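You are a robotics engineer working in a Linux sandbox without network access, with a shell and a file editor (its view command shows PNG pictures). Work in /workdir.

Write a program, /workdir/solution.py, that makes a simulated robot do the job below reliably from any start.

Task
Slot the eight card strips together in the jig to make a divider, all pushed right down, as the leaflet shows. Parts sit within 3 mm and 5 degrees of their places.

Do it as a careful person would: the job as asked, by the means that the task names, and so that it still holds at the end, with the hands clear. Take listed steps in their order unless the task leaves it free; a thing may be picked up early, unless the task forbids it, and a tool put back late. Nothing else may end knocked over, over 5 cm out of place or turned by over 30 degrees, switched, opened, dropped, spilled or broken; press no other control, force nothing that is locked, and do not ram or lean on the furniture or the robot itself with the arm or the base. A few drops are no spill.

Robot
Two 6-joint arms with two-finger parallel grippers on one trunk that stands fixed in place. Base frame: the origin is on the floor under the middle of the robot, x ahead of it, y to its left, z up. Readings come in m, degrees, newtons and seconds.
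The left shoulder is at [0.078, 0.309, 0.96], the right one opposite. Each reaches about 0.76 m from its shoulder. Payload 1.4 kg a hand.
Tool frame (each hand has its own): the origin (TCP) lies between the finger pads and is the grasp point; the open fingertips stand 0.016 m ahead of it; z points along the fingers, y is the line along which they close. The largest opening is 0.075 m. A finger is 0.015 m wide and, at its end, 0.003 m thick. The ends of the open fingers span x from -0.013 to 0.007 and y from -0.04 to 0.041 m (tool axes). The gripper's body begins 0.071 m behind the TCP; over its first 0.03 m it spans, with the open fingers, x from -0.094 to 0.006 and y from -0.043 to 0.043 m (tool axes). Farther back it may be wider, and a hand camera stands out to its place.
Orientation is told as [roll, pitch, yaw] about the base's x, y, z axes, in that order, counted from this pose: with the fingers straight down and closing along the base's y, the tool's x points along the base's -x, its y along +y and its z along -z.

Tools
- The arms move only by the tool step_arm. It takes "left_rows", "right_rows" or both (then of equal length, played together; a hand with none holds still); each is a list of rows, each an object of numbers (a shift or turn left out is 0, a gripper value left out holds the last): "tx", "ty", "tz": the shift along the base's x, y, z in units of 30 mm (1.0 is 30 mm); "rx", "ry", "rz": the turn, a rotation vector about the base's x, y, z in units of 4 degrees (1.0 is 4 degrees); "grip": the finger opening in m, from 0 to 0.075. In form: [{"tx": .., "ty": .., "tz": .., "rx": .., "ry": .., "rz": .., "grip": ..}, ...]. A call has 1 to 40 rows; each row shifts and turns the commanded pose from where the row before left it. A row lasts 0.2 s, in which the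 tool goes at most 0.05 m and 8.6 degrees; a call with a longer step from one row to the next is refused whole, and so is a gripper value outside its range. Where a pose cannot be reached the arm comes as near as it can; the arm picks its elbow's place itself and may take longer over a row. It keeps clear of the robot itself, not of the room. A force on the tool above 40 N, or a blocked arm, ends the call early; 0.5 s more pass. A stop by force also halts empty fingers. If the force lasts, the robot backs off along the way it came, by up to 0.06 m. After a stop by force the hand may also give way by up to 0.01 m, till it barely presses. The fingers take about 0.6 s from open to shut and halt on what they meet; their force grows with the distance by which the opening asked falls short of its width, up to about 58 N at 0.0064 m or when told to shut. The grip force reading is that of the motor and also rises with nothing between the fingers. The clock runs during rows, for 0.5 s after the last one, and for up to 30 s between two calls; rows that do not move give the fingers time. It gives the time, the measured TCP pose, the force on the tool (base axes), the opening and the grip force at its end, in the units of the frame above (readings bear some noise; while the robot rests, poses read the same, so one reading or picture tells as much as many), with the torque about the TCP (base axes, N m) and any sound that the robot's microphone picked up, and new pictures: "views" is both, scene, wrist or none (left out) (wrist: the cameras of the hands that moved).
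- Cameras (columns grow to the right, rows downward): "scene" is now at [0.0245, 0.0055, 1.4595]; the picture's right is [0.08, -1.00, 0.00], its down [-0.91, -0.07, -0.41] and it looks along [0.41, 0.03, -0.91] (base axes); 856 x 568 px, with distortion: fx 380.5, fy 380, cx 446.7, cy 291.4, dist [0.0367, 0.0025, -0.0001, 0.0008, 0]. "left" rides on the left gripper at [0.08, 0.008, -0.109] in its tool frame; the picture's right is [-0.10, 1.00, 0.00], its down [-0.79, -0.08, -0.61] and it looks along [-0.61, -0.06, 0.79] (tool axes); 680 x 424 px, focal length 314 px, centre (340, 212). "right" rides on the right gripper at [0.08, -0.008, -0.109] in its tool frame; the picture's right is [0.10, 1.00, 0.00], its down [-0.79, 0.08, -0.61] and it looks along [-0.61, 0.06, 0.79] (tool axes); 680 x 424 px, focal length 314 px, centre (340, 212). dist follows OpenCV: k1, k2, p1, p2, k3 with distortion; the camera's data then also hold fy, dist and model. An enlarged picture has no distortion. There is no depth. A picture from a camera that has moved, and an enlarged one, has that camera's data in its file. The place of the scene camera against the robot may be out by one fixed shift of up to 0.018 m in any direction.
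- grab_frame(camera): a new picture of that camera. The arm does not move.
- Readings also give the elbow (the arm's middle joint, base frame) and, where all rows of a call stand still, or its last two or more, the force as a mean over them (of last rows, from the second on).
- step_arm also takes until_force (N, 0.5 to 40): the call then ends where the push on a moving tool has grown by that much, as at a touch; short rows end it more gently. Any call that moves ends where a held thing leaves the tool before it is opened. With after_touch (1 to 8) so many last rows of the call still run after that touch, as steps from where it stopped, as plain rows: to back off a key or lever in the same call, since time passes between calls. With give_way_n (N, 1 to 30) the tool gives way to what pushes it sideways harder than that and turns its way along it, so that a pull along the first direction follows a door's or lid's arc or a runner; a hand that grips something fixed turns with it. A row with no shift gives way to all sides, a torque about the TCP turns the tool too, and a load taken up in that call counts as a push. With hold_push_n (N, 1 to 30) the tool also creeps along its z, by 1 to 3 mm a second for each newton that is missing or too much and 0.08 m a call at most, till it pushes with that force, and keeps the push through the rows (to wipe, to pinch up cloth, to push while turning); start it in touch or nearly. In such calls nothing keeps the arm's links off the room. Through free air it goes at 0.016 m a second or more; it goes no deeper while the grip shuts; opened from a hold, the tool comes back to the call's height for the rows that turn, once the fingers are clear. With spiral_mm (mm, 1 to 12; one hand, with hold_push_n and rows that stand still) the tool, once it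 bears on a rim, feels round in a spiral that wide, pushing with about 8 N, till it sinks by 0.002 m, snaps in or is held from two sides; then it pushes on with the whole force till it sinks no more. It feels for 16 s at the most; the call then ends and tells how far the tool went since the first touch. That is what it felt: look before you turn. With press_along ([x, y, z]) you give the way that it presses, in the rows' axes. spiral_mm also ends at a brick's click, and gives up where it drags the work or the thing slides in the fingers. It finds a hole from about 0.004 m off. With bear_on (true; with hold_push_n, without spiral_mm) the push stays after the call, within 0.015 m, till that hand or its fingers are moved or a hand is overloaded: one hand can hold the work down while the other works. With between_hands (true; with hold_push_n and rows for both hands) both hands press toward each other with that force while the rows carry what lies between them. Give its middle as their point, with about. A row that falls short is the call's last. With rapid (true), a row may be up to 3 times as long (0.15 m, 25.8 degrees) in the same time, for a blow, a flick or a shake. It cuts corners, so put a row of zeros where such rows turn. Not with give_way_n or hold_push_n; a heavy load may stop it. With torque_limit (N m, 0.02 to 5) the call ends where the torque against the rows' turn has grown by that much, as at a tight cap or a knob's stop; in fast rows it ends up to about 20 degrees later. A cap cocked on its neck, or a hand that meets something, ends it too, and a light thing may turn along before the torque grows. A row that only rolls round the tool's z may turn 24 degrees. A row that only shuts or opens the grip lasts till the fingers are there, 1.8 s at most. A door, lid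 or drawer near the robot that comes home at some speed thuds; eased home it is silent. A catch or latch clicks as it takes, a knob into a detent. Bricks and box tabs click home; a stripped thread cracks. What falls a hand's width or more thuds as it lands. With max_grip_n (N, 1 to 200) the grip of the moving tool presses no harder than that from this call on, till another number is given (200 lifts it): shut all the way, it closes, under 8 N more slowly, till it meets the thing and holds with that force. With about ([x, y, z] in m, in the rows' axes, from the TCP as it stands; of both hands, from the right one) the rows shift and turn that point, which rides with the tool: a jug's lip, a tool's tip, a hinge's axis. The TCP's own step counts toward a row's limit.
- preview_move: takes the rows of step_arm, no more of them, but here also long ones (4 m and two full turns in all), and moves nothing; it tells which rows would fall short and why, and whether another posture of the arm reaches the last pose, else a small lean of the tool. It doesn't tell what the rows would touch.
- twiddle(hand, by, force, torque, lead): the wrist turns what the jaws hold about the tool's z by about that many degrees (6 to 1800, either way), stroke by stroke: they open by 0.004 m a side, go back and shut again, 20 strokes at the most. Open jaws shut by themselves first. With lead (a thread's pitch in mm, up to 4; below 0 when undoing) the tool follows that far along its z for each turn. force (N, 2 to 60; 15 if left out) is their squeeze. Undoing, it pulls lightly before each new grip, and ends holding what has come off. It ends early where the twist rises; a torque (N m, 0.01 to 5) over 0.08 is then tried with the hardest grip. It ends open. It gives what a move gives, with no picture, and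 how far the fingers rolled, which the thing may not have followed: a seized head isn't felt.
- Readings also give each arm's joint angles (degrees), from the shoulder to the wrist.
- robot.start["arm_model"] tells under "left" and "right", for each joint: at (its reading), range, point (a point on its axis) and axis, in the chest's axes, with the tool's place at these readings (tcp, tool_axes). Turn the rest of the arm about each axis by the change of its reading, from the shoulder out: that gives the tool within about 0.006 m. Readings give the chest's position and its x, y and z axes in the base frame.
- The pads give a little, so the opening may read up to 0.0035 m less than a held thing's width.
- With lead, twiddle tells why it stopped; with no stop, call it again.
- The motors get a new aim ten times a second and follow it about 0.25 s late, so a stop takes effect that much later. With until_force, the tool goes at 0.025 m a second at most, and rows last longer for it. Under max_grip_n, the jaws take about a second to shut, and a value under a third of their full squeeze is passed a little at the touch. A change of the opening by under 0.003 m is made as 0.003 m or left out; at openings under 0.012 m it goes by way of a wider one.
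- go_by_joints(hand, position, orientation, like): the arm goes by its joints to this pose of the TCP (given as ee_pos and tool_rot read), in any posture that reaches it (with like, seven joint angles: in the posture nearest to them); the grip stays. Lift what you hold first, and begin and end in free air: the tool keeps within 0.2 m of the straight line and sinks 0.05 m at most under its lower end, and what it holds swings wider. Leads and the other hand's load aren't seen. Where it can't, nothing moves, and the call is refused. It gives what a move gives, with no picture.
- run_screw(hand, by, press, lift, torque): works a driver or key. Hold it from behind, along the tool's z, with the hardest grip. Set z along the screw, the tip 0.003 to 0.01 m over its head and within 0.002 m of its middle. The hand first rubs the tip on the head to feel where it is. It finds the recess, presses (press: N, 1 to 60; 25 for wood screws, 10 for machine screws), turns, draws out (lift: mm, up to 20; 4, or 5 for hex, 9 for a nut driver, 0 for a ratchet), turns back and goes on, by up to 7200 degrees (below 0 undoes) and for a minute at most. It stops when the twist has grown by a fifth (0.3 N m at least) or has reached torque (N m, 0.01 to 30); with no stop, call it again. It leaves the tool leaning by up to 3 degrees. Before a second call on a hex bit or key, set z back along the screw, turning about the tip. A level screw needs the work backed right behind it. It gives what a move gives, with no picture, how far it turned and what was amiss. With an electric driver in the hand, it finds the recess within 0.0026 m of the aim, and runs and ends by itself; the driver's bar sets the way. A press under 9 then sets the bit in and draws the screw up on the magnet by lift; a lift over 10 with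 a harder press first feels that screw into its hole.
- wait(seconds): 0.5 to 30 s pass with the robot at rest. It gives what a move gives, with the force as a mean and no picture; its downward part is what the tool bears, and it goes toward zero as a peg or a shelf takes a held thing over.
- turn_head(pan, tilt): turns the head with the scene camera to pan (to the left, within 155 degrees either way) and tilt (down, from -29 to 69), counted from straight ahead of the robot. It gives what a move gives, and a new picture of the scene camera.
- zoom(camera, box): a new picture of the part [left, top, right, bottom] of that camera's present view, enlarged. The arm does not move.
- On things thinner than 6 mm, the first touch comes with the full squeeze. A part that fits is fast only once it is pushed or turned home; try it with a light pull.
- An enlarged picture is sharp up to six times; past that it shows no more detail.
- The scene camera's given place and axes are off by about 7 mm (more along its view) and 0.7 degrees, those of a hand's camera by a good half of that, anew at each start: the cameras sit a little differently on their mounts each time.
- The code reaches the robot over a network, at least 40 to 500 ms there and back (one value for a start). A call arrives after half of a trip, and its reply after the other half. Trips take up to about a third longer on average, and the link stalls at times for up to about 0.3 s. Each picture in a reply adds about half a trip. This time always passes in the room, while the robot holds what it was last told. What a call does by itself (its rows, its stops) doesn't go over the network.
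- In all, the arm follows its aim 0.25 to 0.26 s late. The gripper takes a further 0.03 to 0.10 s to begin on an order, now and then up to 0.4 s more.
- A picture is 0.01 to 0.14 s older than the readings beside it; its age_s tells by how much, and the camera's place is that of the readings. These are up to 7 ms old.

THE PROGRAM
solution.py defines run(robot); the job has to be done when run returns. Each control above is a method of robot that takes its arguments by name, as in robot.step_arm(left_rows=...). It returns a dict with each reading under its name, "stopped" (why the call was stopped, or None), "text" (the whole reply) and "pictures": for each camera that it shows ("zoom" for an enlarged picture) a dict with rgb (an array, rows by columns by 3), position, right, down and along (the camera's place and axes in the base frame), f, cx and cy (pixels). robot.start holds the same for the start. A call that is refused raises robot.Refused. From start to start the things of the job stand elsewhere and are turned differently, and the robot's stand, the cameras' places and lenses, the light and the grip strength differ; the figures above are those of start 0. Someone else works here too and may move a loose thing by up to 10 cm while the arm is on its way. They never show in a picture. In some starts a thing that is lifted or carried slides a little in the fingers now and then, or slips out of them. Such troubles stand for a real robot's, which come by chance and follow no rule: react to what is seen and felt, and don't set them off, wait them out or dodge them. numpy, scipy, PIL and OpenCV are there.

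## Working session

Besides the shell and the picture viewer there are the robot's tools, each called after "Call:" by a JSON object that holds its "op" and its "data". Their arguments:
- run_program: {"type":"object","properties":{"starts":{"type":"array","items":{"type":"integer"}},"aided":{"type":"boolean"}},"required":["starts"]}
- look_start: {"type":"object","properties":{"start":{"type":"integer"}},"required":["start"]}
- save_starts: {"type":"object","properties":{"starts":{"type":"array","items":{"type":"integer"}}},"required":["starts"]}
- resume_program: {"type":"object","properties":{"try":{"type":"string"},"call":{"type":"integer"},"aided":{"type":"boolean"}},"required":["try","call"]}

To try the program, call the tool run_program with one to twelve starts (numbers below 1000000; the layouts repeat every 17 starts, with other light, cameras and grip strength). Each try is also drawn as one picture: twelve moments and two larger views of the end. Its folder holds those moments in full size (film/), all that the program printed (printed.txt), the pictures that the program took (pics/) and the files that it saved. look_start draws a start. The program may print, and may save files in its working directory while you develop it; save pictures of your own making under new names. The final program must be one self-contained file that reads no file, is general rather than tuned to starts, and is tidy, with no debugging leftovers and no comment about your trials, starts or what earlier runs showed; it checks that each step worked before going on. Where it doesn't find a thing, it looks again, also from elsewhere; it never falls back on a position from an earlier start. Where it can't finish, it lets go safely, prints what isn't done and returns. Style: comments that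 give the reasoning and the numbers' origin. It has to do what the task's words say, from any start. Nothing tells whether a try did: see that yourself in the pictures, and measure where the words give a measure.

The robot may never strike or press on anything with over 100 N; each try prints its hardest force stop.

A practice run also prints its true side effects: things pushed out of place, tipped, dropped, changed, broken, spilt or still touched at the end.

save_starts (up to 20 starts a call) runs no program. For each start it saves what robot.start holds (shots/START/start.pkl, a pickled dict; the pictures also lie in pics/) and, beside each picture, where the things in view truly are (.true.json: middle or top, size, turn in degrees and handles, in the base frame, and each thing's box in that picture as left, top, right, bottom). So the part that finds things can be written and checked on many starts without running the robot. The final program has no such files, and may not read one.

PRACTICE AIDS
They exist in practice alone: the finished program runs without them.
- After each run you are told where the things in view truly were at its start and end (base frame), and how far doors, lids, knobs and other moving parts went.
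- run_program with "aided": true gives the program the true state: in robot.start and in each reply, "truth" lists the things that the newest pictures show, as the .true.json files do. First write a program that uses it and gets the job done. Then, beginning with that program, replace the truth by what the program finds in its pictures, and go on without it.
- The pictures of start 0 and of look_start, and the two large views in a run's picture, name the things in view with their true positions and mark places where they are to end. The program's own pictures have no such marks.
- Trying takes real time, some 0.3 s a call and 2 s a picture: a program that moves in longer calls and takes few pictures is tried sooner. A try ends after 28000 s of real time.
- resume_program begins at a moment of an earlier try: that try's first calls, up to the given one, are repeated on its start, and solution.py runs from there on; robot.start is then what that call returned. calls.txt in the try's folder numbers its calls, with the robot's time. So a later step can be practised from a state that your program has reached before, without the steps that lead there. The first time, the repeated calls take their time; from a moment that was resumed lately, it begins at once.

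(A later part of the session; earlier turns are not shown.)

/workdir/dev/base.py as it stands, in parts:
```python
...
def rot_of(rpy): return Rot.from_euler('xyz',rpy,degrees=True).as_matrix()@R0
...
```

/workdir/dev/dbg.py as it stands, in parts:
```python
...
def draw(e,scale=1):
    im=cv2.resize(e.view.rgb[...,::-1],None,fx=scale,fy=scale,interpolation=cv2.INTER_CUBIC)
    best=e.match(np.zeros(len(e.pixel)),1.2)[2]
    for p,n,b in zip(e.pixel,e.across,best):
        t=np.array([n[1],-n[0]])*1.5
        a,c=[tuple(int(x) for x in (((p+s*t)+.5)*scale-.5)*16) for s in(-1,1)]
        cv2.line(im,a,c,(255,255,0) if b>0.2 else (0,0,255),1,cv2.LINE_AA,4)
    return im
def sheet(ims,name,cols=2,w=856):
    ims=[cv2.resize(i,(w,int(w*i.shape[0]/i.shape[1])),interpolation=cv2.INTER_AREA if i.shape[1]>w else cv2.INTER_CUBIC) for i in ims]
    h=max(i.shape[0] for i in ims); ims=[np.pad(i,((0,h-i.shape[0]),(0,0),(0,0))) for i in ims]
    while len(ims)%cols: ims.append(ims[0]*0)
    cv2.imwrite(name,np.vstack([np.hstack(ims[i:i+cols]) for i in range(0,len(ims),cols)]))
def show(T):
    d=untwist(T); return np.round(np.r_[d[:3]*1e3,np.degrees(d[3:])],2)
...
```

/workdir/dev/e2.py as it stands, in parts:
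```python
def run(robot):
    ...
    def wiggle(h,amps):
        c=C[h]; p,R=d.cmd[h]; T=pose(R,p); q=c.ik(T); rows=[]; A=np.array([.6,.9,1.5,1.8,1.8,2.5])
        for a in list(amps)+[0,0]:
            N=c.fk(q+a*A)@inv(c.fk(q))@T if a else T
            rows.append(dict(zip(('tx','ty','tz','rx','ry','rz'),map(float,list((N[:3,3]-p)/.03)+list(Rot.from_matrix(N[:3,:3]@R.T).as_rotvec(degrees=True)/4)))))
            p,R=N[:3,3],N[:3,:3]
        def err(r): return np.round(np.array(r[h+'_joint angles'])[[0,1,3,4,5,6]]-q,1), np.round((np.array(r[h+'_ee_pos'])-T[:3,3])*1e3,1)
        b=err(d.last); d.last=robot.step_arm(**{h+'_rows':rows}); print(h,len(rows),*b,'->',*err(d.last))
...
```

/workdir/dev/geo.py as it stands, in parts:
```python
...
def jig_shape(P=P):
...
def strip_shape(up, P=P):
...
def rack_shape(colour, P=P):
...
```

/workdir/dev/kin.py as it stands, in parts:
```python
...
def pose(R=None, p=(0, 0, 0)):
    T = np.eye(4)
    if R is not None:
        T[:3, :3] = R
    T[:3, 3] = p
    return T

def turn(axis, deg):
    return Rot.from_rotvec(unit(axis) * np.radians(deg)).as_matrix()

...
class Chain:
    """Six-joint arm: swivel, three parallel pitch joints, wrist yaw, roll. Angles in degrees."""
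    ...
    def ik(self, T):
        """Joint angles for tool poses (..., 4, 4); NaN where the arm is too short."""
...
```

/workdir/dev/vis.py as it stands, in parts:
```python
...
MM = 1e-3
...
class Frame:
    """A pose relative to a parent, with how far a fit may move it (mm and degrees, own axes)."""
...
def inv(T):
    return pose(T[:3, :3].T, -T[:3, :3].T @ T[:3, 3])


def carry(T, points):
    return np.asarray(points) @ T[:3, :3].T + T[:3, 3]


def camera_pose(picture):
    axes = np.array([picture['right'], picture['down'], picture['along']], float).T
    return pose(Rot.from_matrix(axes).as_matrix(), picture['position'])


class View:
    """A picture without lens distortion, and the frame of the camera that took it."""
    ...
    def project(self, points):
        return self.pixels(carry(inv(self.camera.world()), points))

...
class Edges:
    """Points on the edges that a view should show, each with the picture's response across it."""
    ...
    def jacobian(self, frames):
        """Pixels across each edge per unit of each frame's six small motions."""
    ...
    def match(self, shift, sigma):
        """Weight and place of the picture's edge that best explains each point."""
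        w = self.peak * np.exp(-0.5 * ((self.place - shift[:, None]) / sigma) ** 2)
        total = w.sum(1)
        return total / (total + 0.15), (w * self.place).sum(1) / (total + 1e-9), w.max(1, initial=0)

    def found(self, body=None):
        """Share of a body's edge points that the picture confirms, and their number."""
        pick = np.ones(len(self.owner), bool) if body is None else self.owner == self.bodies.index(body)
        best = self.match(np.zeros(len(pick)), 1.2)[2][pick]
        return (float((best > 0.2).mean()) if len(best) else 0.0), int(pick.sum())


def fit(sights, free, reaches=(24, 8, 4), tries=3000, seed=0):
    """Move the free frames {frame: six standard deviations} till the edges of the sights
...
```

Call:
{"op": "run_program", "data": {"starts": [2,19], "aided": true}}

```text
start 2: the program crashed; ended at 8 s after 7 calls; force stops 0; side effects: none; picture: runs/006_start2/film.png
truly, at the start (base frame, m): divider jig middle [0.393, -0.027, 0.763], turned 91.0 degrees; divider strip middle [0.359, 0.28, 0.777], turned 5.0 degrees; divider strip middle [0.363, 0.236, 0.777], turned 5.0 degrees; divider strip middle [0.366, 0.192, 0.777], turned 5.0 degrees; divider strip middle [0.37, 0.148, 0.777], turned 5.0 degrees; divider strip middle [0.398, -0.284, 0.777], turned -26.0 degrees; divider strip middle [0.378, -0.323, 0.777], turned -26.0 degrees; divider strip middle [0.359, -0.363, 0.777], turned -26.0 degrees; divider strip middle [0.34, -0.402, 0.777], turned -26.0 degrees; blue strip rack middle [0.365, 0.214, 0.754], turned -85.0 degrees; grey strip rack middle [0.369, -0.343, 0.754], turned -116.0 degrees; divider leaflet middle [0.654, 0.021, 0.873], turned -89.0 degrees
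truly, at the end (base frame, m): divider jig middle [0.393, -0.027, 0.763], turned 91.0 degrees; divider strip middle [0.359, 0.28, 0.777], turned 5.0 degrees; divider strip middle [0.363, 0.236, 0.777], turned 5.0 degrees; divider strip middle [0.366, 0.192, 0.777], turned 5.0 degrees; divider strip middle [0.37, 0.148, 0.777], turned 5.0 degrees; divider strip middle [0.398, -0.284, 0.777], turned -26.0 degrees; divider strip middle [0.378, -0.323, 0.777], turned -26.0 degrees; divider strip middle [0.359, -0.363, 0.777], turned -26.0 degrees; divider strip middle [0.34, -0.402, 0.777], turned -26.0 degrees; blue strip rack middle [0.365, 0.214, 0.754], turned -85.0 degrees; grey strip rack middle [0.369, -0.343, 0.754], turned -116.0 degrees; divider leaflet middle [0.654, 0.021, 0.873], turned -89.0 degrees
Traceback (most recent call last):
  File "solution.py", line 400, in run
    wiggle(h,S1)
    ~~~~~~^^^^^^
  File "solution.py", line 391, in wiggle
    b=err(d.last); d.last=robot.step_arm(**{h+'_rows':rows}); print(h,len(rows),*b,'->',*err(d.last))
                          ~~~~~~~~~~~~~~^^^^^^^^^^^^^^^^^^^^
Refused: row 3 steps farther than a row can; nothing moved

start 19: the program crashed; ended at 9 s after 7 calls; force stops 0; side effects: none; picture: runs/006_start19/film.png
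truly, at the start (base frame, m): divider jig middle [0.393, -0.027, 0.763], turned 91.0 degrees; divider strip middle [0.359, 0.28, 0.777], turned 5.0 degrees; divider strip middle [0.363, 0.236, 0.777], turned 5.0 degrees; divider strip middle [0.366, 0.192, 0.777], turned 5.0 degrees; divider strip middle [0.37, 0.148, 0.777], turned 5.0 degrees; divider strip middle [0.398, -0.284, 0.777], turned -26.0 degrees; divider strip middle [0.378, -0.323, 0.777], turned -26.0 degrees; divider strip middle [0.359, -0.363, 0.777], turned -26.0 degrees; divider strip middle [0.34, -0.402, 0.777], turned -26.0 degrees; grey strip rack middle [0.369, -0.343, 0.754], turned -116.0 degrees; blue strip rack middle [0.365, 0.214, 0.754], turned -85.0 degrees; divider leaflet middle [0.654, 0.021, 0.873], turned -89.0 degrees
truly, at the end (base frame, m): divider jig middle [0.393, -0.027, 0.763], turned 91.0 degrees; divider strip middle [0.359, 0.28, 0.777], turned 5.0 degrees; divider strip middle [0.363, 0.236, 0.777], turned 5.0 degrees; divider strip middle [0.366, 0.192, 0.777], turned 5.0 degrees; divider strip middle [0.37, 0.148, 0.777], turned 5.0 degrees; divider strip middle [0.398, -0.284, 0.777], turned -26.0 degrees; divider strip middle [0.378, -0.323, 0.777], turned -26.0 degrees; divider strip middle [0.359, -0.363, 0.777], turned -26.0 degrees; divider strip middle [0.34, -0.402, 0.777], turned -26.0 degrees; blue strip rack middle [0.365, 0.214, 0.754], turned -85.0 degrees; grey strip rack middle [0.369, -0.343, 0.754], turned -116.0 degrees; divider leaflet middle [0.654, 0.021, 0.873], turned -89.0 degrees
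Traceback (most recent call last):
  File "solution.py", line 400, in run
    wiggle(h,S1)
    ~~~~~~^^^^^^
  File "solution.py", line 391, in wiggle
    b=err(d.last); d.last=robot.step_arm(**{h+'_rows':rows}); print(h,len(rows),*b,'->',*err(d.last))
                          ~~~~~~~~~~~~~~^^^^^^^^^^^^^^^^^^^^
Refused: row 3 steps farther than a row can; nothing moved
```

```bash
cd /workdir; ls runs
```

```text
001_start0
003_start0
004_start1
005_start2
006_start19
006_start2
```

```bash
cd /workdir; sed -i 's/A=np.array(\[.6,.9,1.5,1.8,1.8,2.5\])/A=np.array([.6,.8,-1.2,1.5,1.6,2.2])/' dev/e2.py
cat dev/base.py dev/kin.py dev/vis.py dev/e2.py > solution.py
```

```text
(no output)
```

Call:
{"op": "run_program", "data": {"starts": [2,19], "aided": true}}

```text
start 2: the program ran to its end; ended at 101 s after 40 calls; force stops 0; side effects: none; picture: runs/007_start2/film.png
truly, at the start (base frame, m): divider jig middle [0.393, -0.027, 0.763], turned 91.0 degrees; divider strip middle [0.359, 0.28, 0.777], turned 5.0 degrees; divider strip middle [0.363, 0.236, 0.777], turned 5.0 degrees; divider strip middle [0.366, 0.192, 0.777], turned 5.0 degrees; divider strip middle [0.37, 0.148, 0.777], turned 5.0 degrees; divider strip middle [0.398, -0.284, 0.777], turned -26.0 degrees; divider strip middle [0.378, -0.323, 0.777], turned -26.0 degrees; divider strip middle [0.359, -0.363, 0.777], turned -26.0 degrees; divider strip middle [0.34, -0.402, 0.777], turned -26.0 degrees; blue strip rack middle [0.365, 0.214, 0.754], turned -85.0 degrees; grey strip rack middle [0.369, -0.343, 0.754], turned -116.0 degrees; divider leaflet middle [0.654, 0.021, 0.873], turned -89.0 degrees
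truly, at the end (base frame, m): divider jig middle [0.393, -0.027, 0.763], turned 91.0 degrees; divider strip middle [0.359, 0.28, 0.777], turned 5.0 degrees; divider strip middle [0.363, 0.236, 0.777], turned 5.0 degrees; divider strip middle [0.366, 0.192, 0.777], turned 5.0 degrees; divider strip middle [0.37, 0.148, 0.777], turned 5.0 degrees; divider strip middle [0.398, -0.284, 0.777], turned -26.0 degrees; divider strip middle [0.378, -0.323, 0.777], turned -26.0 degrees; divider strip middle [0.359, -0.363, 0.777], turned -26.0 degrees; divider strip middle [0.34, -0.402, 0.777], turned -26.0 degrees; grey strip rack middle [0.369, -0.343, 0.754], turned -116.0 degrees; blue strip rack middle [0.365, 0.214, 0.754], turned -85.0 degrees
left 14 [-0.4 -1.5  2.1 -0.  -0.1 -0.8] [-9.   4.  -0.1] -> [-0.1 -0.5  0.4  0.1  0.1 -0.1] [-1.9  1.3  1.1]
left 12 [-0.2 -1.  -1.   1.2  0.1  0. ] [2.8 0.4 9.2] -> [-0.1 -0.7 -0.3  0.5  0.2  0. ] [1.5 0.5 5.6]
left 14 [-0.5  1.5 -1.3  1.3 -0.8 -0.7] [ 0.1  0.4 -2.9] -> [ 0.1  0.7 -0.4  0.4  0.1 -0. ] [-0.5  0.4 -2.1]
left 12 [ 0.1 -0.7 -0.3  0.1 -0.4 -0.4] [ 0.  -2.8  6.8] -> [-0.1 -0.3 -0.6  0.6  0.   0.1] [ 0.8 -0.1  5. ]
left 14 [ 0.1  1.5 -0.8  0.8  0.8  0.7] [-1.3  1.8 -7.9] -> [ 0.1  1.1 -0.2 -0.   0.2 -0. ] [-1.5  0.7 -7.1]
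left 12 [ 0.3  1.3 -0.7  1.  -0.5 -0.8] [-3.7 -0.5 -5.1] -> [ 0.3  1.  -0.1  0.4 -0.  -0.1] [-3.2  0.4 -5.5]
skip [0.38, -0.027, 0.94] [np.float64(0.0), np.float64(0.0), np.float64(0.0)] [41.94100136         nan         nan         nan 89.99878214 41.93735866]
right 14 [-0.4 -1.2  1.4  0.3 -0.2 -0.9] [-8.2 -0.8  1.1] -> [-0.2 -0.8  0.5 -0.1  0.  -0.2] [-1.8 -0.6  1.5]
right 12 [-0.1 -0.7 -1.2  1.1  0.  -0.2] [ 3.4 -1.5  8.4] -> [-0.1 -0.7 -0.5  0.5  0.2  0. ] [ 1.7 -1.2  5.3]
right 14 [-0.3  1.1 -0.9  1.  -0.6 -0.4] [-0.9  0.2 -2.6] -> [ 0.1  0.6 -0.2  0.2 -0.1 -0.2] [-1.   0.9 -2.6]
right 12 [ 0.3 -1.1  0.8 -0.4 -0.4 -0.1] [-2.7  1.6  4.2] -> [ 0.1 -1.   0.6 -0.1  0.1  0.1] [-1.5 -0.7  4.1]
right 14 [-0.1  1.3 -1.1  1.3  0.7  0.3] [-0.5 -3.  -5.1] -> [-0.1  1.  -0.2  0.1  0.1 -0.2] [-1.2 -1.8 -6.4]
right 12 [ 0.2  1.4 -0.5  0.3 -0.8 -0.8] [-3.   1.5 -6. ] -> [ 0.2  0.9 -0.   0.  -0.1 -0.1] [-2.7  0.2 -5.4]
115.94100856781006

start 19: the program ran to its end; ended at 101 s after 40 calls; force stops 0; side effects: none; picture: runs/007_start19/film.png
truly, at the start (base frame, m): divider jig middle [0.393, -0.027, 0.763], turned 91.0 degrees; divider strip middle [0.359, 0.28, 0.777], turned 5.0 degrees; divider strip middle [0.363, 0.236, 0.777], turned 5.0 degrees; divider strip middle [0.366, 0.192, 0.777], turned 5.0 degrees; divider strip middle [0.37, 0.148, 0.777], turned 5.0 degrees; divider strip middle [0.398, -0.284, 0.777], turned -26.0 degrees; divider strip middle [0.378, -0.323, 0.777], turned -26.0 degrees; divider strip middle [0.359, -0.363, 0.777], turned -26.0 degrees; divider strip middle [0.34, -0.402, 0.777], turned -26.0 degrees; grey strip rack middle [0.369, -0.343, 0.754], turned -116.0 degrees; blue strip rack middle [0.365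, 0.214, 0.754], turned -85.0 degrees; divider leaflet middle [0.654, 0.021, 0.873], turned -89.0 degrees
truly, at the end (base frame, m): divider jig middle [0.393, -0.027, 0.763], turned 91.0 degrees; divider strip middle [0.359, 0.28, 0.777], turned 5.0 degrees; divider strip middle [0.363, 0.236, 0.777], turned 5.0 degrees; divider strip middle [0.366, 0.192, 0.777], turned 5.0 degrees; divider strip middle [0.37, 0.148, 0.777], turned 5.0 degrees; divider strip middle [0.398, -0.284, 0.777], turned -26.0 degrees; divider strip middle [0.378, -0.323, 0.777], turned -26.0 degrees; divider strip middle [0.359, -0.363, 0.777], turned -26.0 degrees; divider strip middle [0.34, -0.402, 0.777], turned -26.0 degrees; grey strip rack middle [0.369, -0.343, 0.754], turned -116.0 degrees; blue strip rack middle [0.365, 0.214, 0.754], turned -85.0 degrees
left 14 [ 0.  -1.3  1.4  0.3 -0.2 -0.5] [-7.7  1.1  1.7] -> [ 0.1 -0.4 -0.   0.2  0.1  0.1] [-0.4 -1.   2.1]
left 12 [ 0.2 -0.6 -1.5  1.4  0.   0.1] [ 3.6 -2.2  8.8] -> [ 0.2 -0.5 -0.5  0.5  0.2  0.2] [ 1.5 -1.5  4.2]
left 14 [-0.4  1.2 -0.8  1.  -0.9 -0.8] [-0.8  0.7 -3.2] -> [ 0.1  0.8 -0.2  0.3  0.   0.1] [-1.5 -0.2 -3.3]
left 12 [ 0.1 -2.   2.  -1.2 -0.3 -0.3] [-1.9 -0.4  6.1] -> [ 0.1 -1.1  0.7 -0.3  0.1  0.2] [-0.3  0.   5.7]
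left 14 [ 0.3  1.6 -0.6  0.4  0.8  0.6] [-1.7  1.3 -8.9] -> [ 0.1  1.3 -0.1 -0.2  0.1 -0.2] [-1.9  0.8 -9.1]
left 12 [ 0.6  1.5 -0.7  0.7 -0.5 -0.7] [-4.4 -2.1 -6.5] -> [ 0.5  1.2 -0.2  0.4  0.2  0.3] [-3.6 -0.5 -6.6]
skip [0.38, -0.027, 0.94] [np.float64(0.0), np.float64(0.0), np.float64(0.0)] [41.94703588         nan         nan         nan 89.99932698 41.94603891]
right 14 [-0.1 -0.7  1.2  0.5 -0.2 -0.5] [-7.6  1.3 -0.5] -> [ 0.  -0.3  0.1  0.   0.1 -0.1] [-0.4  0.   1.3]
right 12 [ 0.1 -0.9 -0.5  0.5  0.1  0. ] [2.3 0.  6.4] -> [ 0.  -0.6 -0.2  0.1  0.1 -0.1] [ 1.4 -0.4  3.9]
right 14 [-0.3  1.1 -1.   1.1 -0.6 -0.7] [-0.8  0.1 -2.5] -> [ 0.   0.7  0.   0.2 -0.1 -0.2] [-2.3  0.6 -3.7]
right 12 [-0.1 -1.1  0.8 -0.3 -0.4 -0.3] [-1.2 -0.1  4.2] -> [-0.1 -0.9  0.5 -0.1  0.   0.1] [-0.4 -1.1  4. ]
right 14 [ 0.1  1.3 -0.5  0.6  0.8  0.4] [-1.7 -2.9 -7.2] -> [ 0.1  1.1  0.  -0.1  0.2 -0.2] [-1.9 -1.6 -7.8]
right 12 [ 0.2  1.4 -0.6  0.7 -0.6 -0.7] [-3.2  1.1 -5.6] -> [ 0.3  0.9  0.1  0.2 -0.1 -0.1] [-3.1  0.1 -5.5]
117.57856440544128
```

```bash
cd /workdir; ls runs; ls -l --time-style=full-iso runs/007*/solution.py runs/007*/log.pkl
```

```text
001_start0
003_start0
004_start1
005_start2
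006_start19
006_start2
007_start19
007_start2
-rw-r--r-- 1 agent agent 28498790 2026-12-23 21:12:03.547336876 +0000 runs/007_start19/log.pkl
-rw-r--r-- 1 agent agent    21555 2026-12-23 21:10:04.834047237 +0000 runs/007_start19/solution.py
-rw-r--r-- 1 agent agent 28498692 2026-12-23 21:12:04.371336906 +0000 runs/007_start2/log.pkl
-rw-r--r-- 1 agent agent    21555 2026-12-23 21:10:07.502170148 +0000 runs/007_start2/solution.py
```

```bash
cd /workdir; cat > dev/t_v2.py <<'EOF'
for f in('base','kin','vis','geo','dbg'): exec(open(f'dev/{f}.py').read())
P.update(plate=16,tooth_top=38)
if os.path.exists('dev/P.json'): P.update(json.load(open('dev/P.json')))
def world():
    jig=Frame(pose(turn([0,0,1],91),[.393,-.027,.74]),shape=jig_shape()); jig.kind='jig'
    out={'jig':[jig]}
    for col,p,y in(('blue',(.365,.214),5),('grey',(.369,-.343),-26)):
        r=Frame(pose(turn([0,0,1],y),[*p,.74]),shape=rack_shape(col)); r.kind=col
        out[col]=[r]+[Frame(pose(None,[0,y,0.009]),r,strip_shape(col=='blue')) for y in(-.066,-.022,.022,.066)]
        for s in out[col][1:]: s.kind=col+'s'
    return out
store=[];ims=[]
for run in('007_start2','007_start19'):
    L=pickle.load(open(f'runs/{run}/log.pkl','rb'))
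    C={h:Chain(L[0][1]['arm_model'][h],np.array(L[0][1]['chest position'])) for h in('left','right')}
    for e in L[1:]:
        r=e[-1]
        for name,pic in r['pictures'].items():
            if name=='scene': continue
            W=world(); cam=Frame(camera_pose(pic)); v=View(pic,cam)
            if name=='zoom':
                k=min(W,key=lambda k:np.linalg.norm(v.project(W[k][0].T[:3,3])-v.size/2))
                T0=W[k][0].T.copy()
                E=fit([(v,W[k],())],{W[k][0]:(15,15,15,1,1,1.5)},(70,12,4)); print(k,show(W[k][0].T@inv(pose(T0[:3,:3])))-np.r_[T0[:3,3]*1e3,0,0,0],E[0].found())
            else:
                Y=pose(rot_of(r[name+'_tool_rot']),r[name+'_ee_pos']); tool=Frame(Y); cam.T=inv(Y)@cam.T; cam.parent=tool
                k=min(W,key=lambda k:np.linalg.norm(Y[:3,3]-W[k][0].T[:3,3]))
                E=fit([(v,W[k],())],{tool:(8,8,8,3,3,3)},(60,12,4))
                q=np.array(r[name+'_joint angles'])[[0,1,3,4,5,6]]
                print(name,k,'%.2f %d'%E[0].found(),'tool',show(inv(Y)@tool.T),'dq',np.round(C[name].ik(tool.T)-q,1),'q',np.round(q),'sd',np.round(np.r_[fit.spread[:3]*1e3,np.degrees(fit.spread[3:])],2).max())
            store.append((v,W[k],E[0].found()[0])); ims.append(draw(E[0]))
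pickle.dump(store,open('dev/store.pkl','wb'))
sheet(ims[3:19],'view/m.png',4,480)
EOF
python3 dev/t_v2.py
```

```text
jig [-18.94  13.14  10.24   0.04   0.71   0.22] (0.9355555555555556, 900)
grey [-18.23  13.5    9.79   0.32   0.73   0.3 ] (0.7372039724980901, 1309)
blue [-20.92  13.05   9.44   0.05   0.76   0.19] (0.814555633310007, 1429)
left blue 0.71 666 tool [ 1.46  2.72 -5.92  0.34  2.31 -3.59] dq [-1.2  1.1 -2.4  3.4 -1.   2.2] q [13. 19. 97. 65. 90. 18.] sd 0.6
left blue 0.70 696 tool [ 0.86  2.91 -5.93  0.16  2.43 -3.55] dq [-1.2  1.  -2.3  3.5 -1.   2.3] q [ 13.  23. 102.  54.  90.  18.] sd 0.29
left blue 0.72 475 tool [ 2.78  4.1  -1.46 -0.11  2.78 -3.  ] dq [-1.4  0.8 -1.5  3.2 -1.4  2. ] q [ 17.   6. 128.  24.  99.  20.] sd 0.25
left blue 0.73 800 tool [ 6.06 -3.73 -4.91  2.16  0.78 -3.74] dq [-1.2  0.7 -1.8  3.4 -0.6  2.1] q [ 16.  13. 115.  46.  82. -58.] sd 0.22
left jig 0.67 296 tool [15.77 -0.98 -1.51  2.61  0.76 -3.63] dq [-1.9 -0.1  0.5  2.2 -1.7  1.3] q [ 46.  47.  56.  68.  83. -43.] sd 1.37
left jig 0.65 575 tool [11.79 -4.29 -4.36  2.34  2.33 -3.9 ] dq [-1.   1.  -1.9  4.5 -0.   2. ] q [ 38.  37.  89.  42.  75. -48.] sd 0.26
left jig 0.69 527 tool [10.08  7.7  -1.46  0.42  2.33 -3.38] dq [-1.3 -0.   0.4  2.1 -0.6  2.1] q [46. 53. 60. 56. 90.  0.] sd 0.34
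left jig 0.82 427 tool [ 4.49  7.8   0.19 -1.13  2.21 -2.47] dq [-1.1  0.1  0.   2.  -0.8  1.9] q [ 41.  24. 109.  33. 102.  38.] sd 0.41
left jig 0.82 527 tool [-2.84  9.52 -1.92 -1.41  2.25 -3.55] dq [-1.5  1.8 -3.3  4.1 -0.5  2.1] q [42. 54. 52. 73. 91. 42.] sd 0.46
right grey 0.65 669 tool [ 1.35  4.02  5.15 -0.09  4.82 -2.27] dq [ 0.4  4.6 -4.   4.1 -1.2 -2. ] q [-10.  18.  97.  65.  90.  15.] sd 0.53
right grey 0.60 668 tool [ 1.43  4.67  5.15  0.09  4.81 -2.34] dq [ 0.5  4.7 -4.7  4.6 -1.1 -1.9] q [-10.  22. 104.  53.  90.  16.] sd 0.35
right grey 0.65 507 tool [ 4.68  2.52 13.66  0.37  5.49 -2.97] dq [ 0.1  6.4 -4.7  3.7 -1.2 -2.2] q [ -6.   4. 130.  24.  98.  18.] sd 0.35
right grey 0.61 686 tool [-5.19  2.71  9.57 -4.8   1.74 -1.59] dq [ 1.   5.  -4.2  4.1 -0.7 -1.3] q [ -7.  13. 115.  47.  82. -60.] sd 0.34
right jig 0.44 310 tool [14.2  -4.89  9.83 -4.33  2.7  -1.62] dq [-1.8  4.7 -4.8  5.6 -0.9 -4. ] q [ 41.  37.  75.  61.  82. -48.] sd 1.24
right jig 0.53 587 tool [10.92 -2.23  9.28 -4.76  3.12 -1.13] dq [-0.9  5.4 -5.8  6.5 -0.1 -3.7] q [ 32.  31.  98.  41.  74. -55.] sd 0.25
right jig 0.51 544 tool [  7.7  -15.46  10.98  -0.83   5.27  -2.35] dq [-1.8  5.4 -6.4  6.4 -0.5 -4.3] q [41. 43. 78. 48. 89. -4.] sd 0.31
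right jig 0.59 482 tool [  0.54 -11.9   14.52   2.02   4.96  -3.75] dq [-2.1  5.3 -4.2  3.9 -1.  -4.9] q [ 34.  18. 119.  28. 100.  31.] sd 0.38
right jig 0.75 581 tool [ -7.14 -15.89   9.27   2.17   4.36  -2.51] dq [-2.3  5.4 -6.5  5.9 -0.6 -4.6] q [37. 44. 71. 64. 91. 36.] sd 0.4
right jig 0.88 475 tool [ -6.66 -15.12   9.45   2.27   4.6   -2.39] dq [-2.1  6.1 -7.5  6.5 -0.6 -4.5] q [37. 43. 56. 82. 91. 36.] sd 0.98
jig [11.72 -1.69  5.29  0.17  0.53  0.08] (0.9281716417910447, 1072)
grey [12.1  -1.74  2.42  0.47  0.45  0.22] (0.7271487039563438, 1466)
blue [10.18 -1.66  5.29  0.28  0.56  0.08] (0.8482676224611708, 1674)
left blue 0.71 652 tool [-0.84  2.54 -4.33  0.19  2.06 -3.75] dq [-1.3  1.4 -2.4  3.  -0.9  2.5] q [13. 19. 96. 66. 90. 18.] sd 0.63
left blue 0.66 710 tool [-1.59  2.02 -4.3   0.06  2.22 -3.68] dq [-1.2  1.5 -2.8  3.3 -0.8  2.5] q [ 14.  23. 102.  54.  90.  18.] sd 0.31
left blue 0.69 495 tool [ 0.81  3.55  0.89 -0.09  2.53 -3.27] dq [-1.6  1.4 -1.8  2.6 -1.4  2.1] q [ 18.   6. 128.  24.  99.  20.] sd 0.25
left blue 0.74 794 tool [ 6.47 -3.07 -3.85  2.09  0.55 -4.05] dq [-1.4  0.8 -1.7  3.1 -0.8  2.3] q [ 16.  13. 115.  46.  82. -57.] sd 0.21
left jig 0.60 297 tool [13.83 -3.05 -2.15  1.94  1.4  -4.25] dq [-1.4  0.2 -0.   2.5 -0.7  2.5] q [ 46.  46.  59.  67.  83. -43.] sd 1.68
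left jig 0.64 563 tool [11.63 -5.03 -3.22  2.15  2.12 -4.08] dq [-1.   0.8 -1.4  3.9 -0.   2.3] q [ 38.  37.  90.  42.  75. -48.] sd 0.26
left jig 0.66 529 tool [ 9.18  8.03 -0.15  0.4   1.97 -3.53] dq [-1.3 -0.1  0.6  1.4 -0.6  2.2] q [46. 53. 60. 56. 90.  0.] sd 0.36
left jig 0.77 438 tool [ 2.36  7.59  2.32 -1.23  1.98 -2.62] dq [-1.3  0.6 -0.3  1.8 -0.6  1.9] q [ 41.  24. 109.  33. 102.  38.] sd 0.41
left jig 0.80 525 tool [-4.94  9.02 -0.42 -1.37  2.03 -3.7 ] dq [-1.6  2.2 -3.8  4.1 -0.4  2.2] q [42. 54. 52. 73. 91. 41.] sd 0.46
right grey 0.65 673 tool [ 5.29  3.9  -0.44  0.06  5.25 -1.88] dq [ 0.5  4.  -4.3  5.4 -1.3 -1.4] q [-10.  18.  97.  66.  90.  15.] sd 0.57
right grey 0.63 694 tool [ 5.4   4.78  0.16  0.29  5.24 -2.01] dq [ 0.7  4.  -4.7  5.8 -1.1 -1.3] q [-10.  22. 104.  53.  90.  16.] sd 0.31
right grey 0.66 514 tool [ 8.11  2.48  8.53  0.64  5.94 -2.72] dq [ 0.4  5.4 -4.3  4.9 -1.  -1.6] q [ -6.   4. 130.  24.  98.  18.] sd 0.33
right grey 0.65 702 tool [-1.59  2.53  4.92 -4.68  2.48 -1.26] dq [ 0.6  4.5 -4.4  5.2 -0.1 -1.4] q [ -7.  13. 115.  47.  82. -60.] sd 0.34
right jig 0.38 306 tool [ 11.97 -10.5    3.21  -5.55   5.31  -2.19] dq [ -1.5   8.7 -13.   12.2   0.5  -4.7] q [ 41.  37.  75.  62.  82. -48.] sd 2.04
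right jig 0.47 643 tool [13.99 -2.56  4.91 -4.8   3.58 -0.84] dq [-1.2  5.  -5.9  7.5  0.3 -3.8] q [ 32.  31.  99.  41.  74. -55.] sd 0.26
right jig 0.46 546 tool [ 11.15 -14.49   5.96  -0.4    5.78  -2.01] dq [-1.6  4.4 -5.7  7.1 -0.  -3.8] q [41. 43. 79. 48. 89. -4.] sd 0.31
right jig 0.59 505 tool [  4.6  -11.84   9.56   2.31   5.35  -3.43] dq [-1.6  4.4 -3.9  5.  -1.  -4.1] q [ 34.  18. 118.  29. 100.  31.] sd 0.41
right jig 0.73 578 tool [ -2.73 -15.37   3.89   2.2    4.83  -2.12] dq [-1.9  4.6 -6.2  6.9 -0.9 -4.1] q [37. 44. 71. 65. 91. 36.] sd 0.44
right jig 0.87 461 tool [ -2.69 -14.83   4.27   2.43   4.95  -2.  ] dq [-1.8  5.9 -8.4  7.9 -0.8 -3.8] q [37. 43. 54. 82. 90. 36.] sd 1.11
```

View /workdir/view/m.png

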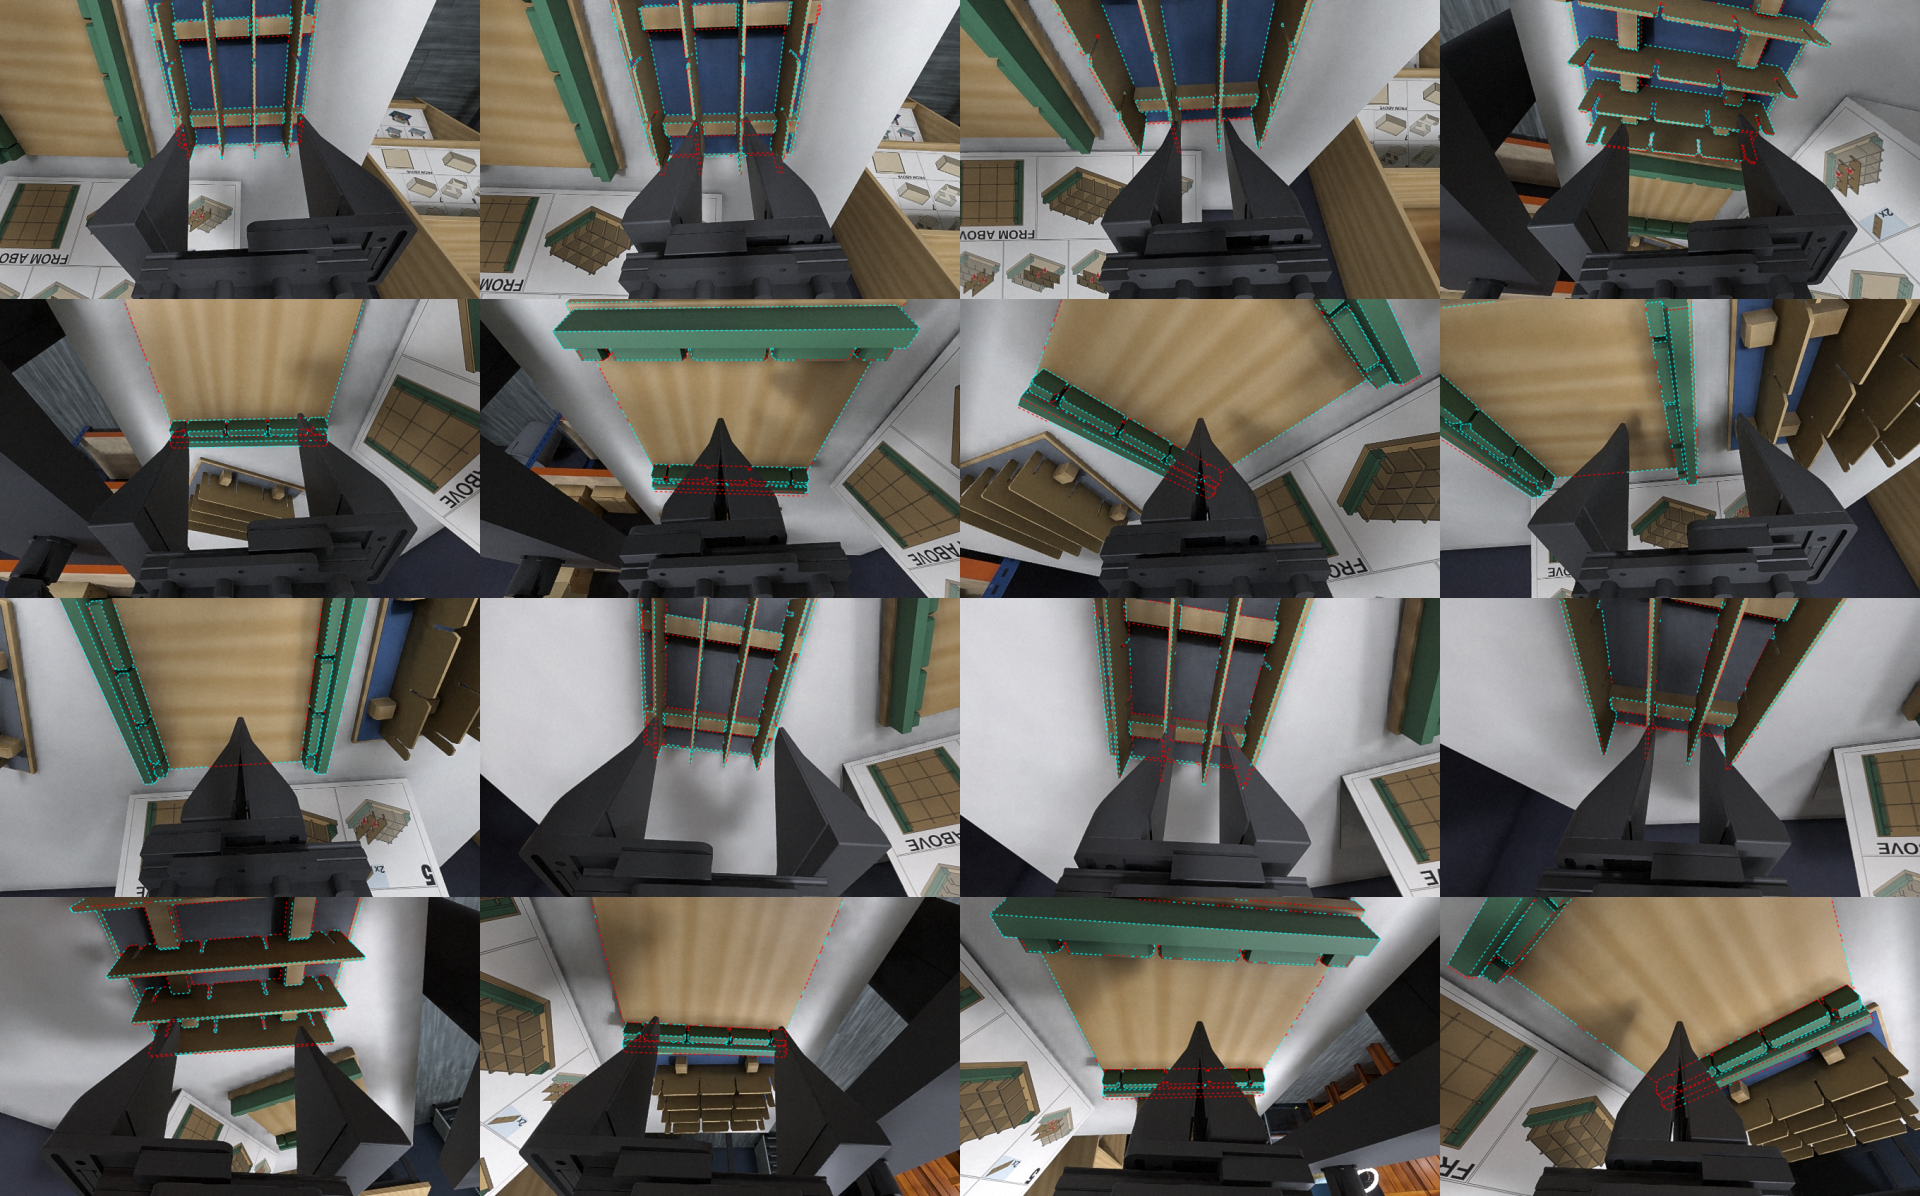

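```bash
cd /workdir; cat > dev/t_cal.py <<'EOF'
for f in('base','kin','vis','geo','dbg'): exec(open(f'dev/{f}.py').read())
P.update(plate=16,tooth_top=38)
store=pickle.load(open('dev/store.pkl','rb'))
names=[k for k in P if k not in('wall_top','px','py','L','rx','ry','btop','ocx','ocz')]
def shapes(P): return dict(jig=jig_shape(P),blue=rack_shape('blue',P),grey=rack_shape('grey',P),blues=strip_shape(True,P),greys=strip_shape(False,P))
for it in range(4):
    S=shapes(P); SD=[shapes({**P,k:P[k]+.1}) for k in names]
    ends=lambda S,B: np.vstack([carry(b.world(),np.vstack([p.vertices[p.edges] for p in S[b.kind]])) for b in B])
    H=np.eye(len(names)+2)/1.5**2; g=np.zeros(len(names)+2); fs=[]
    for v,B,f in store:
        for b in B: b.shape=S[b.kind]
        mover=v.camera.parent or v.camera
        free={mover:(8,8,8,2,2,2)}; free.update({b:(2,.3,.01,1.5,.01,.2) for b in B[1:]})
        fs.append(fit([(v,B,())],free,(4,),0)[0].found()[0])
        e=Edges(v,B,6,(),5.)
        sd=np.concatenate([np.r_[np.array(s[:3])*MM,np.radians(s[3:])] for s in free.values()])
        J=e.jacobian(list(free))*sd
        pt=lambda S:(lambda E:E[e.edge,0]*(1-e.t[:,None])+E[e.edge,1]*e.t[:,None])(ends(S,B))
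        u0=v.project(pt(S)); K=np.array([((v.project(pt(s))-u0)*e.across).sum(1)/.1 for s in SD]).T
        K=np.c_[K,e.across]
        w,place,_=e.match(np.zeros(len(J)),[2.5,2,1.5,1][it]); w=w*(np.linalg.norm(u0-e.pixel,axis=1)<.5)
        A=np.c_[K,J]; HH=A.T@(A*w[:,None]); gg=A.T@(w*place); n=K.shape[1]
        Hj=np.linalg.inv(HH[n:,n:]+np.eye(J.shape[1]))
        H+=HH[:n,:n]-HH[:n,n:]@Hj@HH[n:,:n]; g+=gg[:n]-HH[:n,n:]@Hj@gg[n:]
    x=np.linalg.solve(H,g)
    for k,d in zip(names,x): P[k]+=float(d)
    print(np.mean(fs),x[-2:])
print({k:(round(P[k],2),round(float(s),2)) for k,s in zip(names,np.sqrt(np.diag(np.linalg.inv(H))))})
json.dump(P,open('dev/P.json','w'))
v,B,f=store[6]
im=draw(Edges(v,B,3,(),4.),3); v,B,f=store[8]; im2=draw(Edges(v,B,3,(),4.),3)
cv2.imwrite('view/m.png',np.vstack([im[200:750,300:1900],im2[0:330,300:1900]]))
EOF
python3 dev/t_cal.py
```

```text
0.6872678802486417 [0.148 2.482]
0.7089677542891489 [0.11  1.639]
0.7101787253786223 [0.165 1.321]
0.7077235498598958 [0.145 1.157]
{'plate': (17.79, 0.04), 'wall_in': (96.7, 0.03), 'wall_out': (110.49, 0.03), 'wall_cx': (4.4, 0.35), 'wall_cz': (2.09, 0.06), 'rail': (104.24, 0.03), 'tooth_in': (86.89, 0.02), 'tooth_top': (39.8, 0.04), 'gap': (1.73, 0.03), 'tcx': (2.12, 0.03), 'tcz': (4.19, 0.07), 'pitch': (55.25, 0.02), 'H': (55.5, 0.1), 't': (1.13, 0.01), 'sw': (1.59, 0.04), 'sd': (28.72, 0.15), 'scx': (2.31, 0.06), 'scz': (6.71, 0.25), 'ecx': (1.04, 0.11), 'ecz': (2.42, 0.27), 'rb': (7.68, 0.04), 'rin': (3.69, 0.02), 'bx': (55.07, 0.02), 'bw': (8.15, 0.02), 'bgap': (1.99, 0.07), 'bcx': (1.81, 0.07), 'bcz': (8.11, 0.66), 'bend': (88.09, 0.06)}
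```

View /workdir/view/m.png

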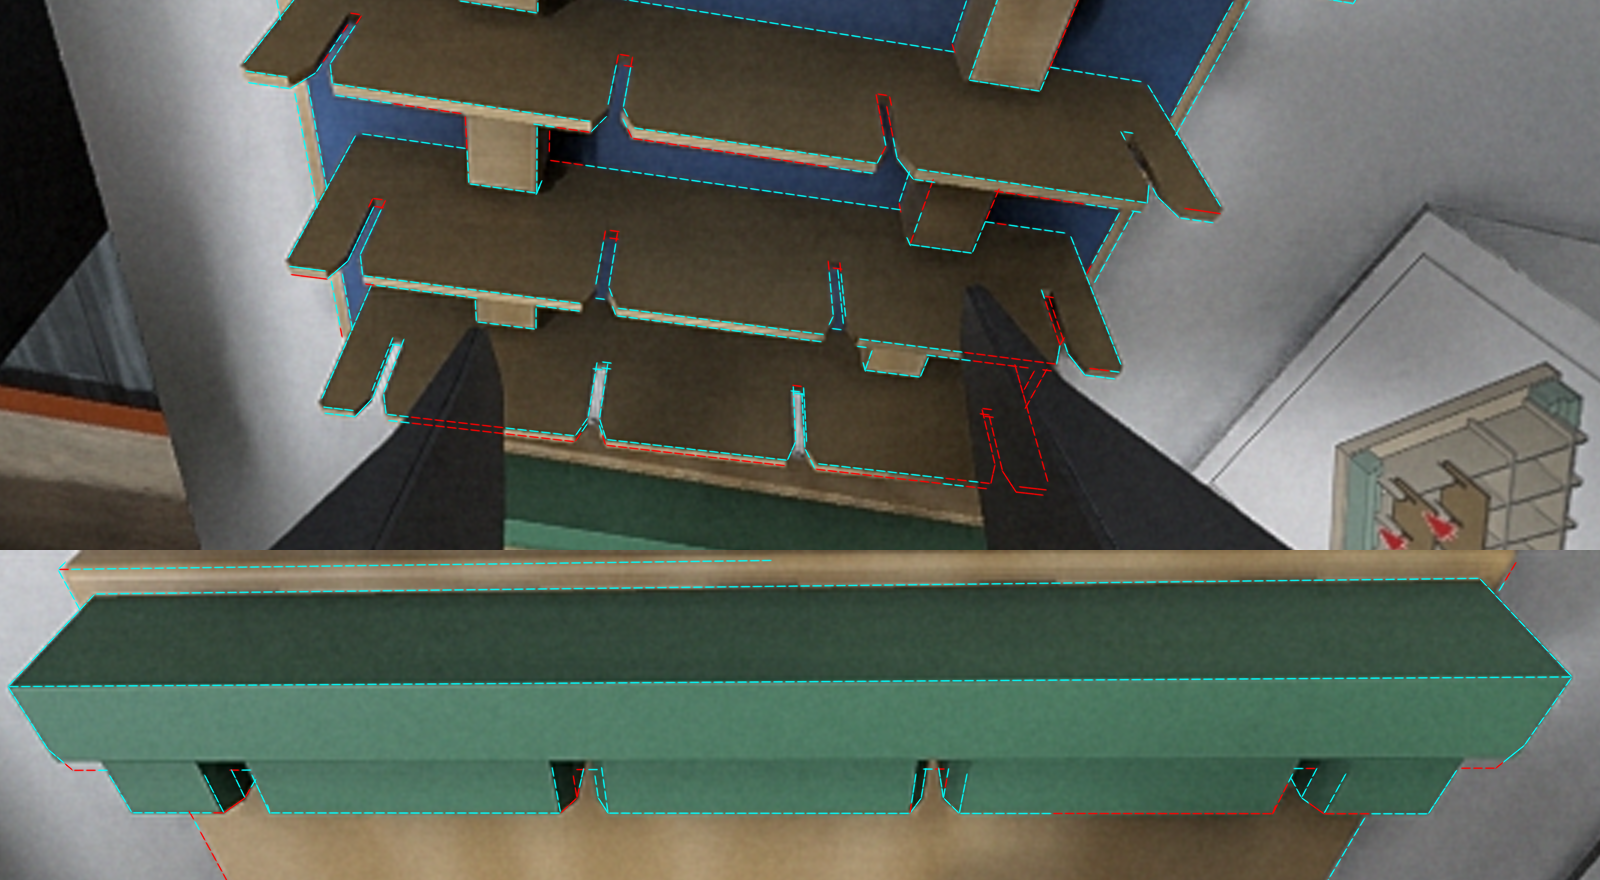

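```bash
cd /workdir; sed -i "s/^P.update(plate=16,tooth_top=38)/P.update(plate=18,tooth_top=40,wall_cx=3,wall_cz=7,t=1.15,scx=3,scz=5,ecx=1.5,rb=8,bw=8,bcx=2,bcz=5)/; s/'wall_top','px','py','L','rx','ry','btop','ocx','ocz'/'wall_top','pitch','L','btop','ocx','ocz','bx','wall_cx'/; s/\[2.5,2,1.5,1\]\[it\]/[1.5,1.2,1,1][it]/" dev/t_cal.py; python3 dev/t_cal.py; python3 - <<'EOF'
import pickle,cv2,numpy as np
store=None
for f in('base','kin','vis','geo','dbg'): exec(open(f'dev/{f}.py').read())
ims=[]
for run,idx in(('007_start2',(0,1,7)),('007_start19',(9,10,16))):
    L=pickle.load(open(f'runs/{run}/log.pkl','rb'))
    V=[(n,e[-1]) for e in L[1:] for n in e[-1]['pictures'] if n in('left','right')]
    for i in idx:
        n,r=V[i]; pic=r['pictures'][n]; Y=pose(rot_of(r[n+'_tool_rot']),r[n+'_ee_pos']); cam=Frame(inv(Y)@camera_pose(pic)); v=View(pic,cam)
        print(n,r[n+'_grip_width'],show(cam.T))
        im=cv2.resize((255*(v.rgb[...,::-1]/255.)**.6).astype(np.uint8),None,fx=2,fy=2,interpolation=cv2.INTER_CUBIC)
        w=r[n+'_grip_width']/2
        for s in(-1,1):
            for p in([.007,s*w,.016],[-.007,s*w,.016],[.007,s*w,0],[.007,s*w,-.03],[.007,s*w,-.06]):
                u=(v.project(np.array(p))+.5)*2-.5; cv2.circle(im,(int(u[0]),int(u[1])),2,(0,0,255),-1)
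        ims.append(im[280:])
sheet([ims[i] for i in(0,3,1,4,2,5)],'view/m.png',2,1000)
EOF
```

```text
0.7245294043607128 [0.111 2.024]
0.7330202063182626 [0.107 1.156]
0.7373232419140465 [0.122 1.035]
0.7370464076806489 [0.132 1.007]
{'plate': (18.08, 0.04), 'wall_in': (96.02, 0.04), 'wall_out': (110.04, 0.04), 'wall_cz': (5.77, 0.04), 'rail': (103.75, 0.04), 'tooth_in': (86.52, 0.04), 'tooth_top': (40.06, 0.03), 'gap': (1.71, 0.03), 'tcx': (2.13, 0.03), 'tcz': (4.17, 0.07), 'px': (113.7, 0.05), 'py': (107.44, 0.04), 'H': (55.35, 0.1), 't': (1.13, 0.01), 'sw': (1.61, 0.04), 'sd': (28.7, 0.15), 'scx': (2.29, 0.06), 'scz': (6.31, 0.27), 'ecx': (1.17, 0.12), 'ecz': (2.3, 0.26), 'rx': (109.72, 0.03), 'ry': (94.69, 0.04), 'rb': (7.81, 0.05), 'rin': (3.63, 0.02), 'bw': (8.12, 0.02), 'bgap': (1.83, 0.08), 'bcx': (1.99, 0.08), 'bcz': (6.58, 0.55), 'bend': (87.97, 0.07)}
left 0.0749 [  79.34    8.23 -108.52  -28.41  -31.46   91.77]
left 0.03 [  79.17    7.98 -108.89  -28.39  -31.35   91.87]
left 0.0749 [  79.28    8.14 -108.56  -28.38  -31.33   91.79]
right 0.075 [  79.7    -8.1  -109.91  -30.66  -27.67   81.05]
right 0.0305 [  79.78   -8.25 -109.98  -30.64  -27.62   81.09]
right 0.075 [  79.57   -8.15 -109.97  -30.62  -27.65   81.08]
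```

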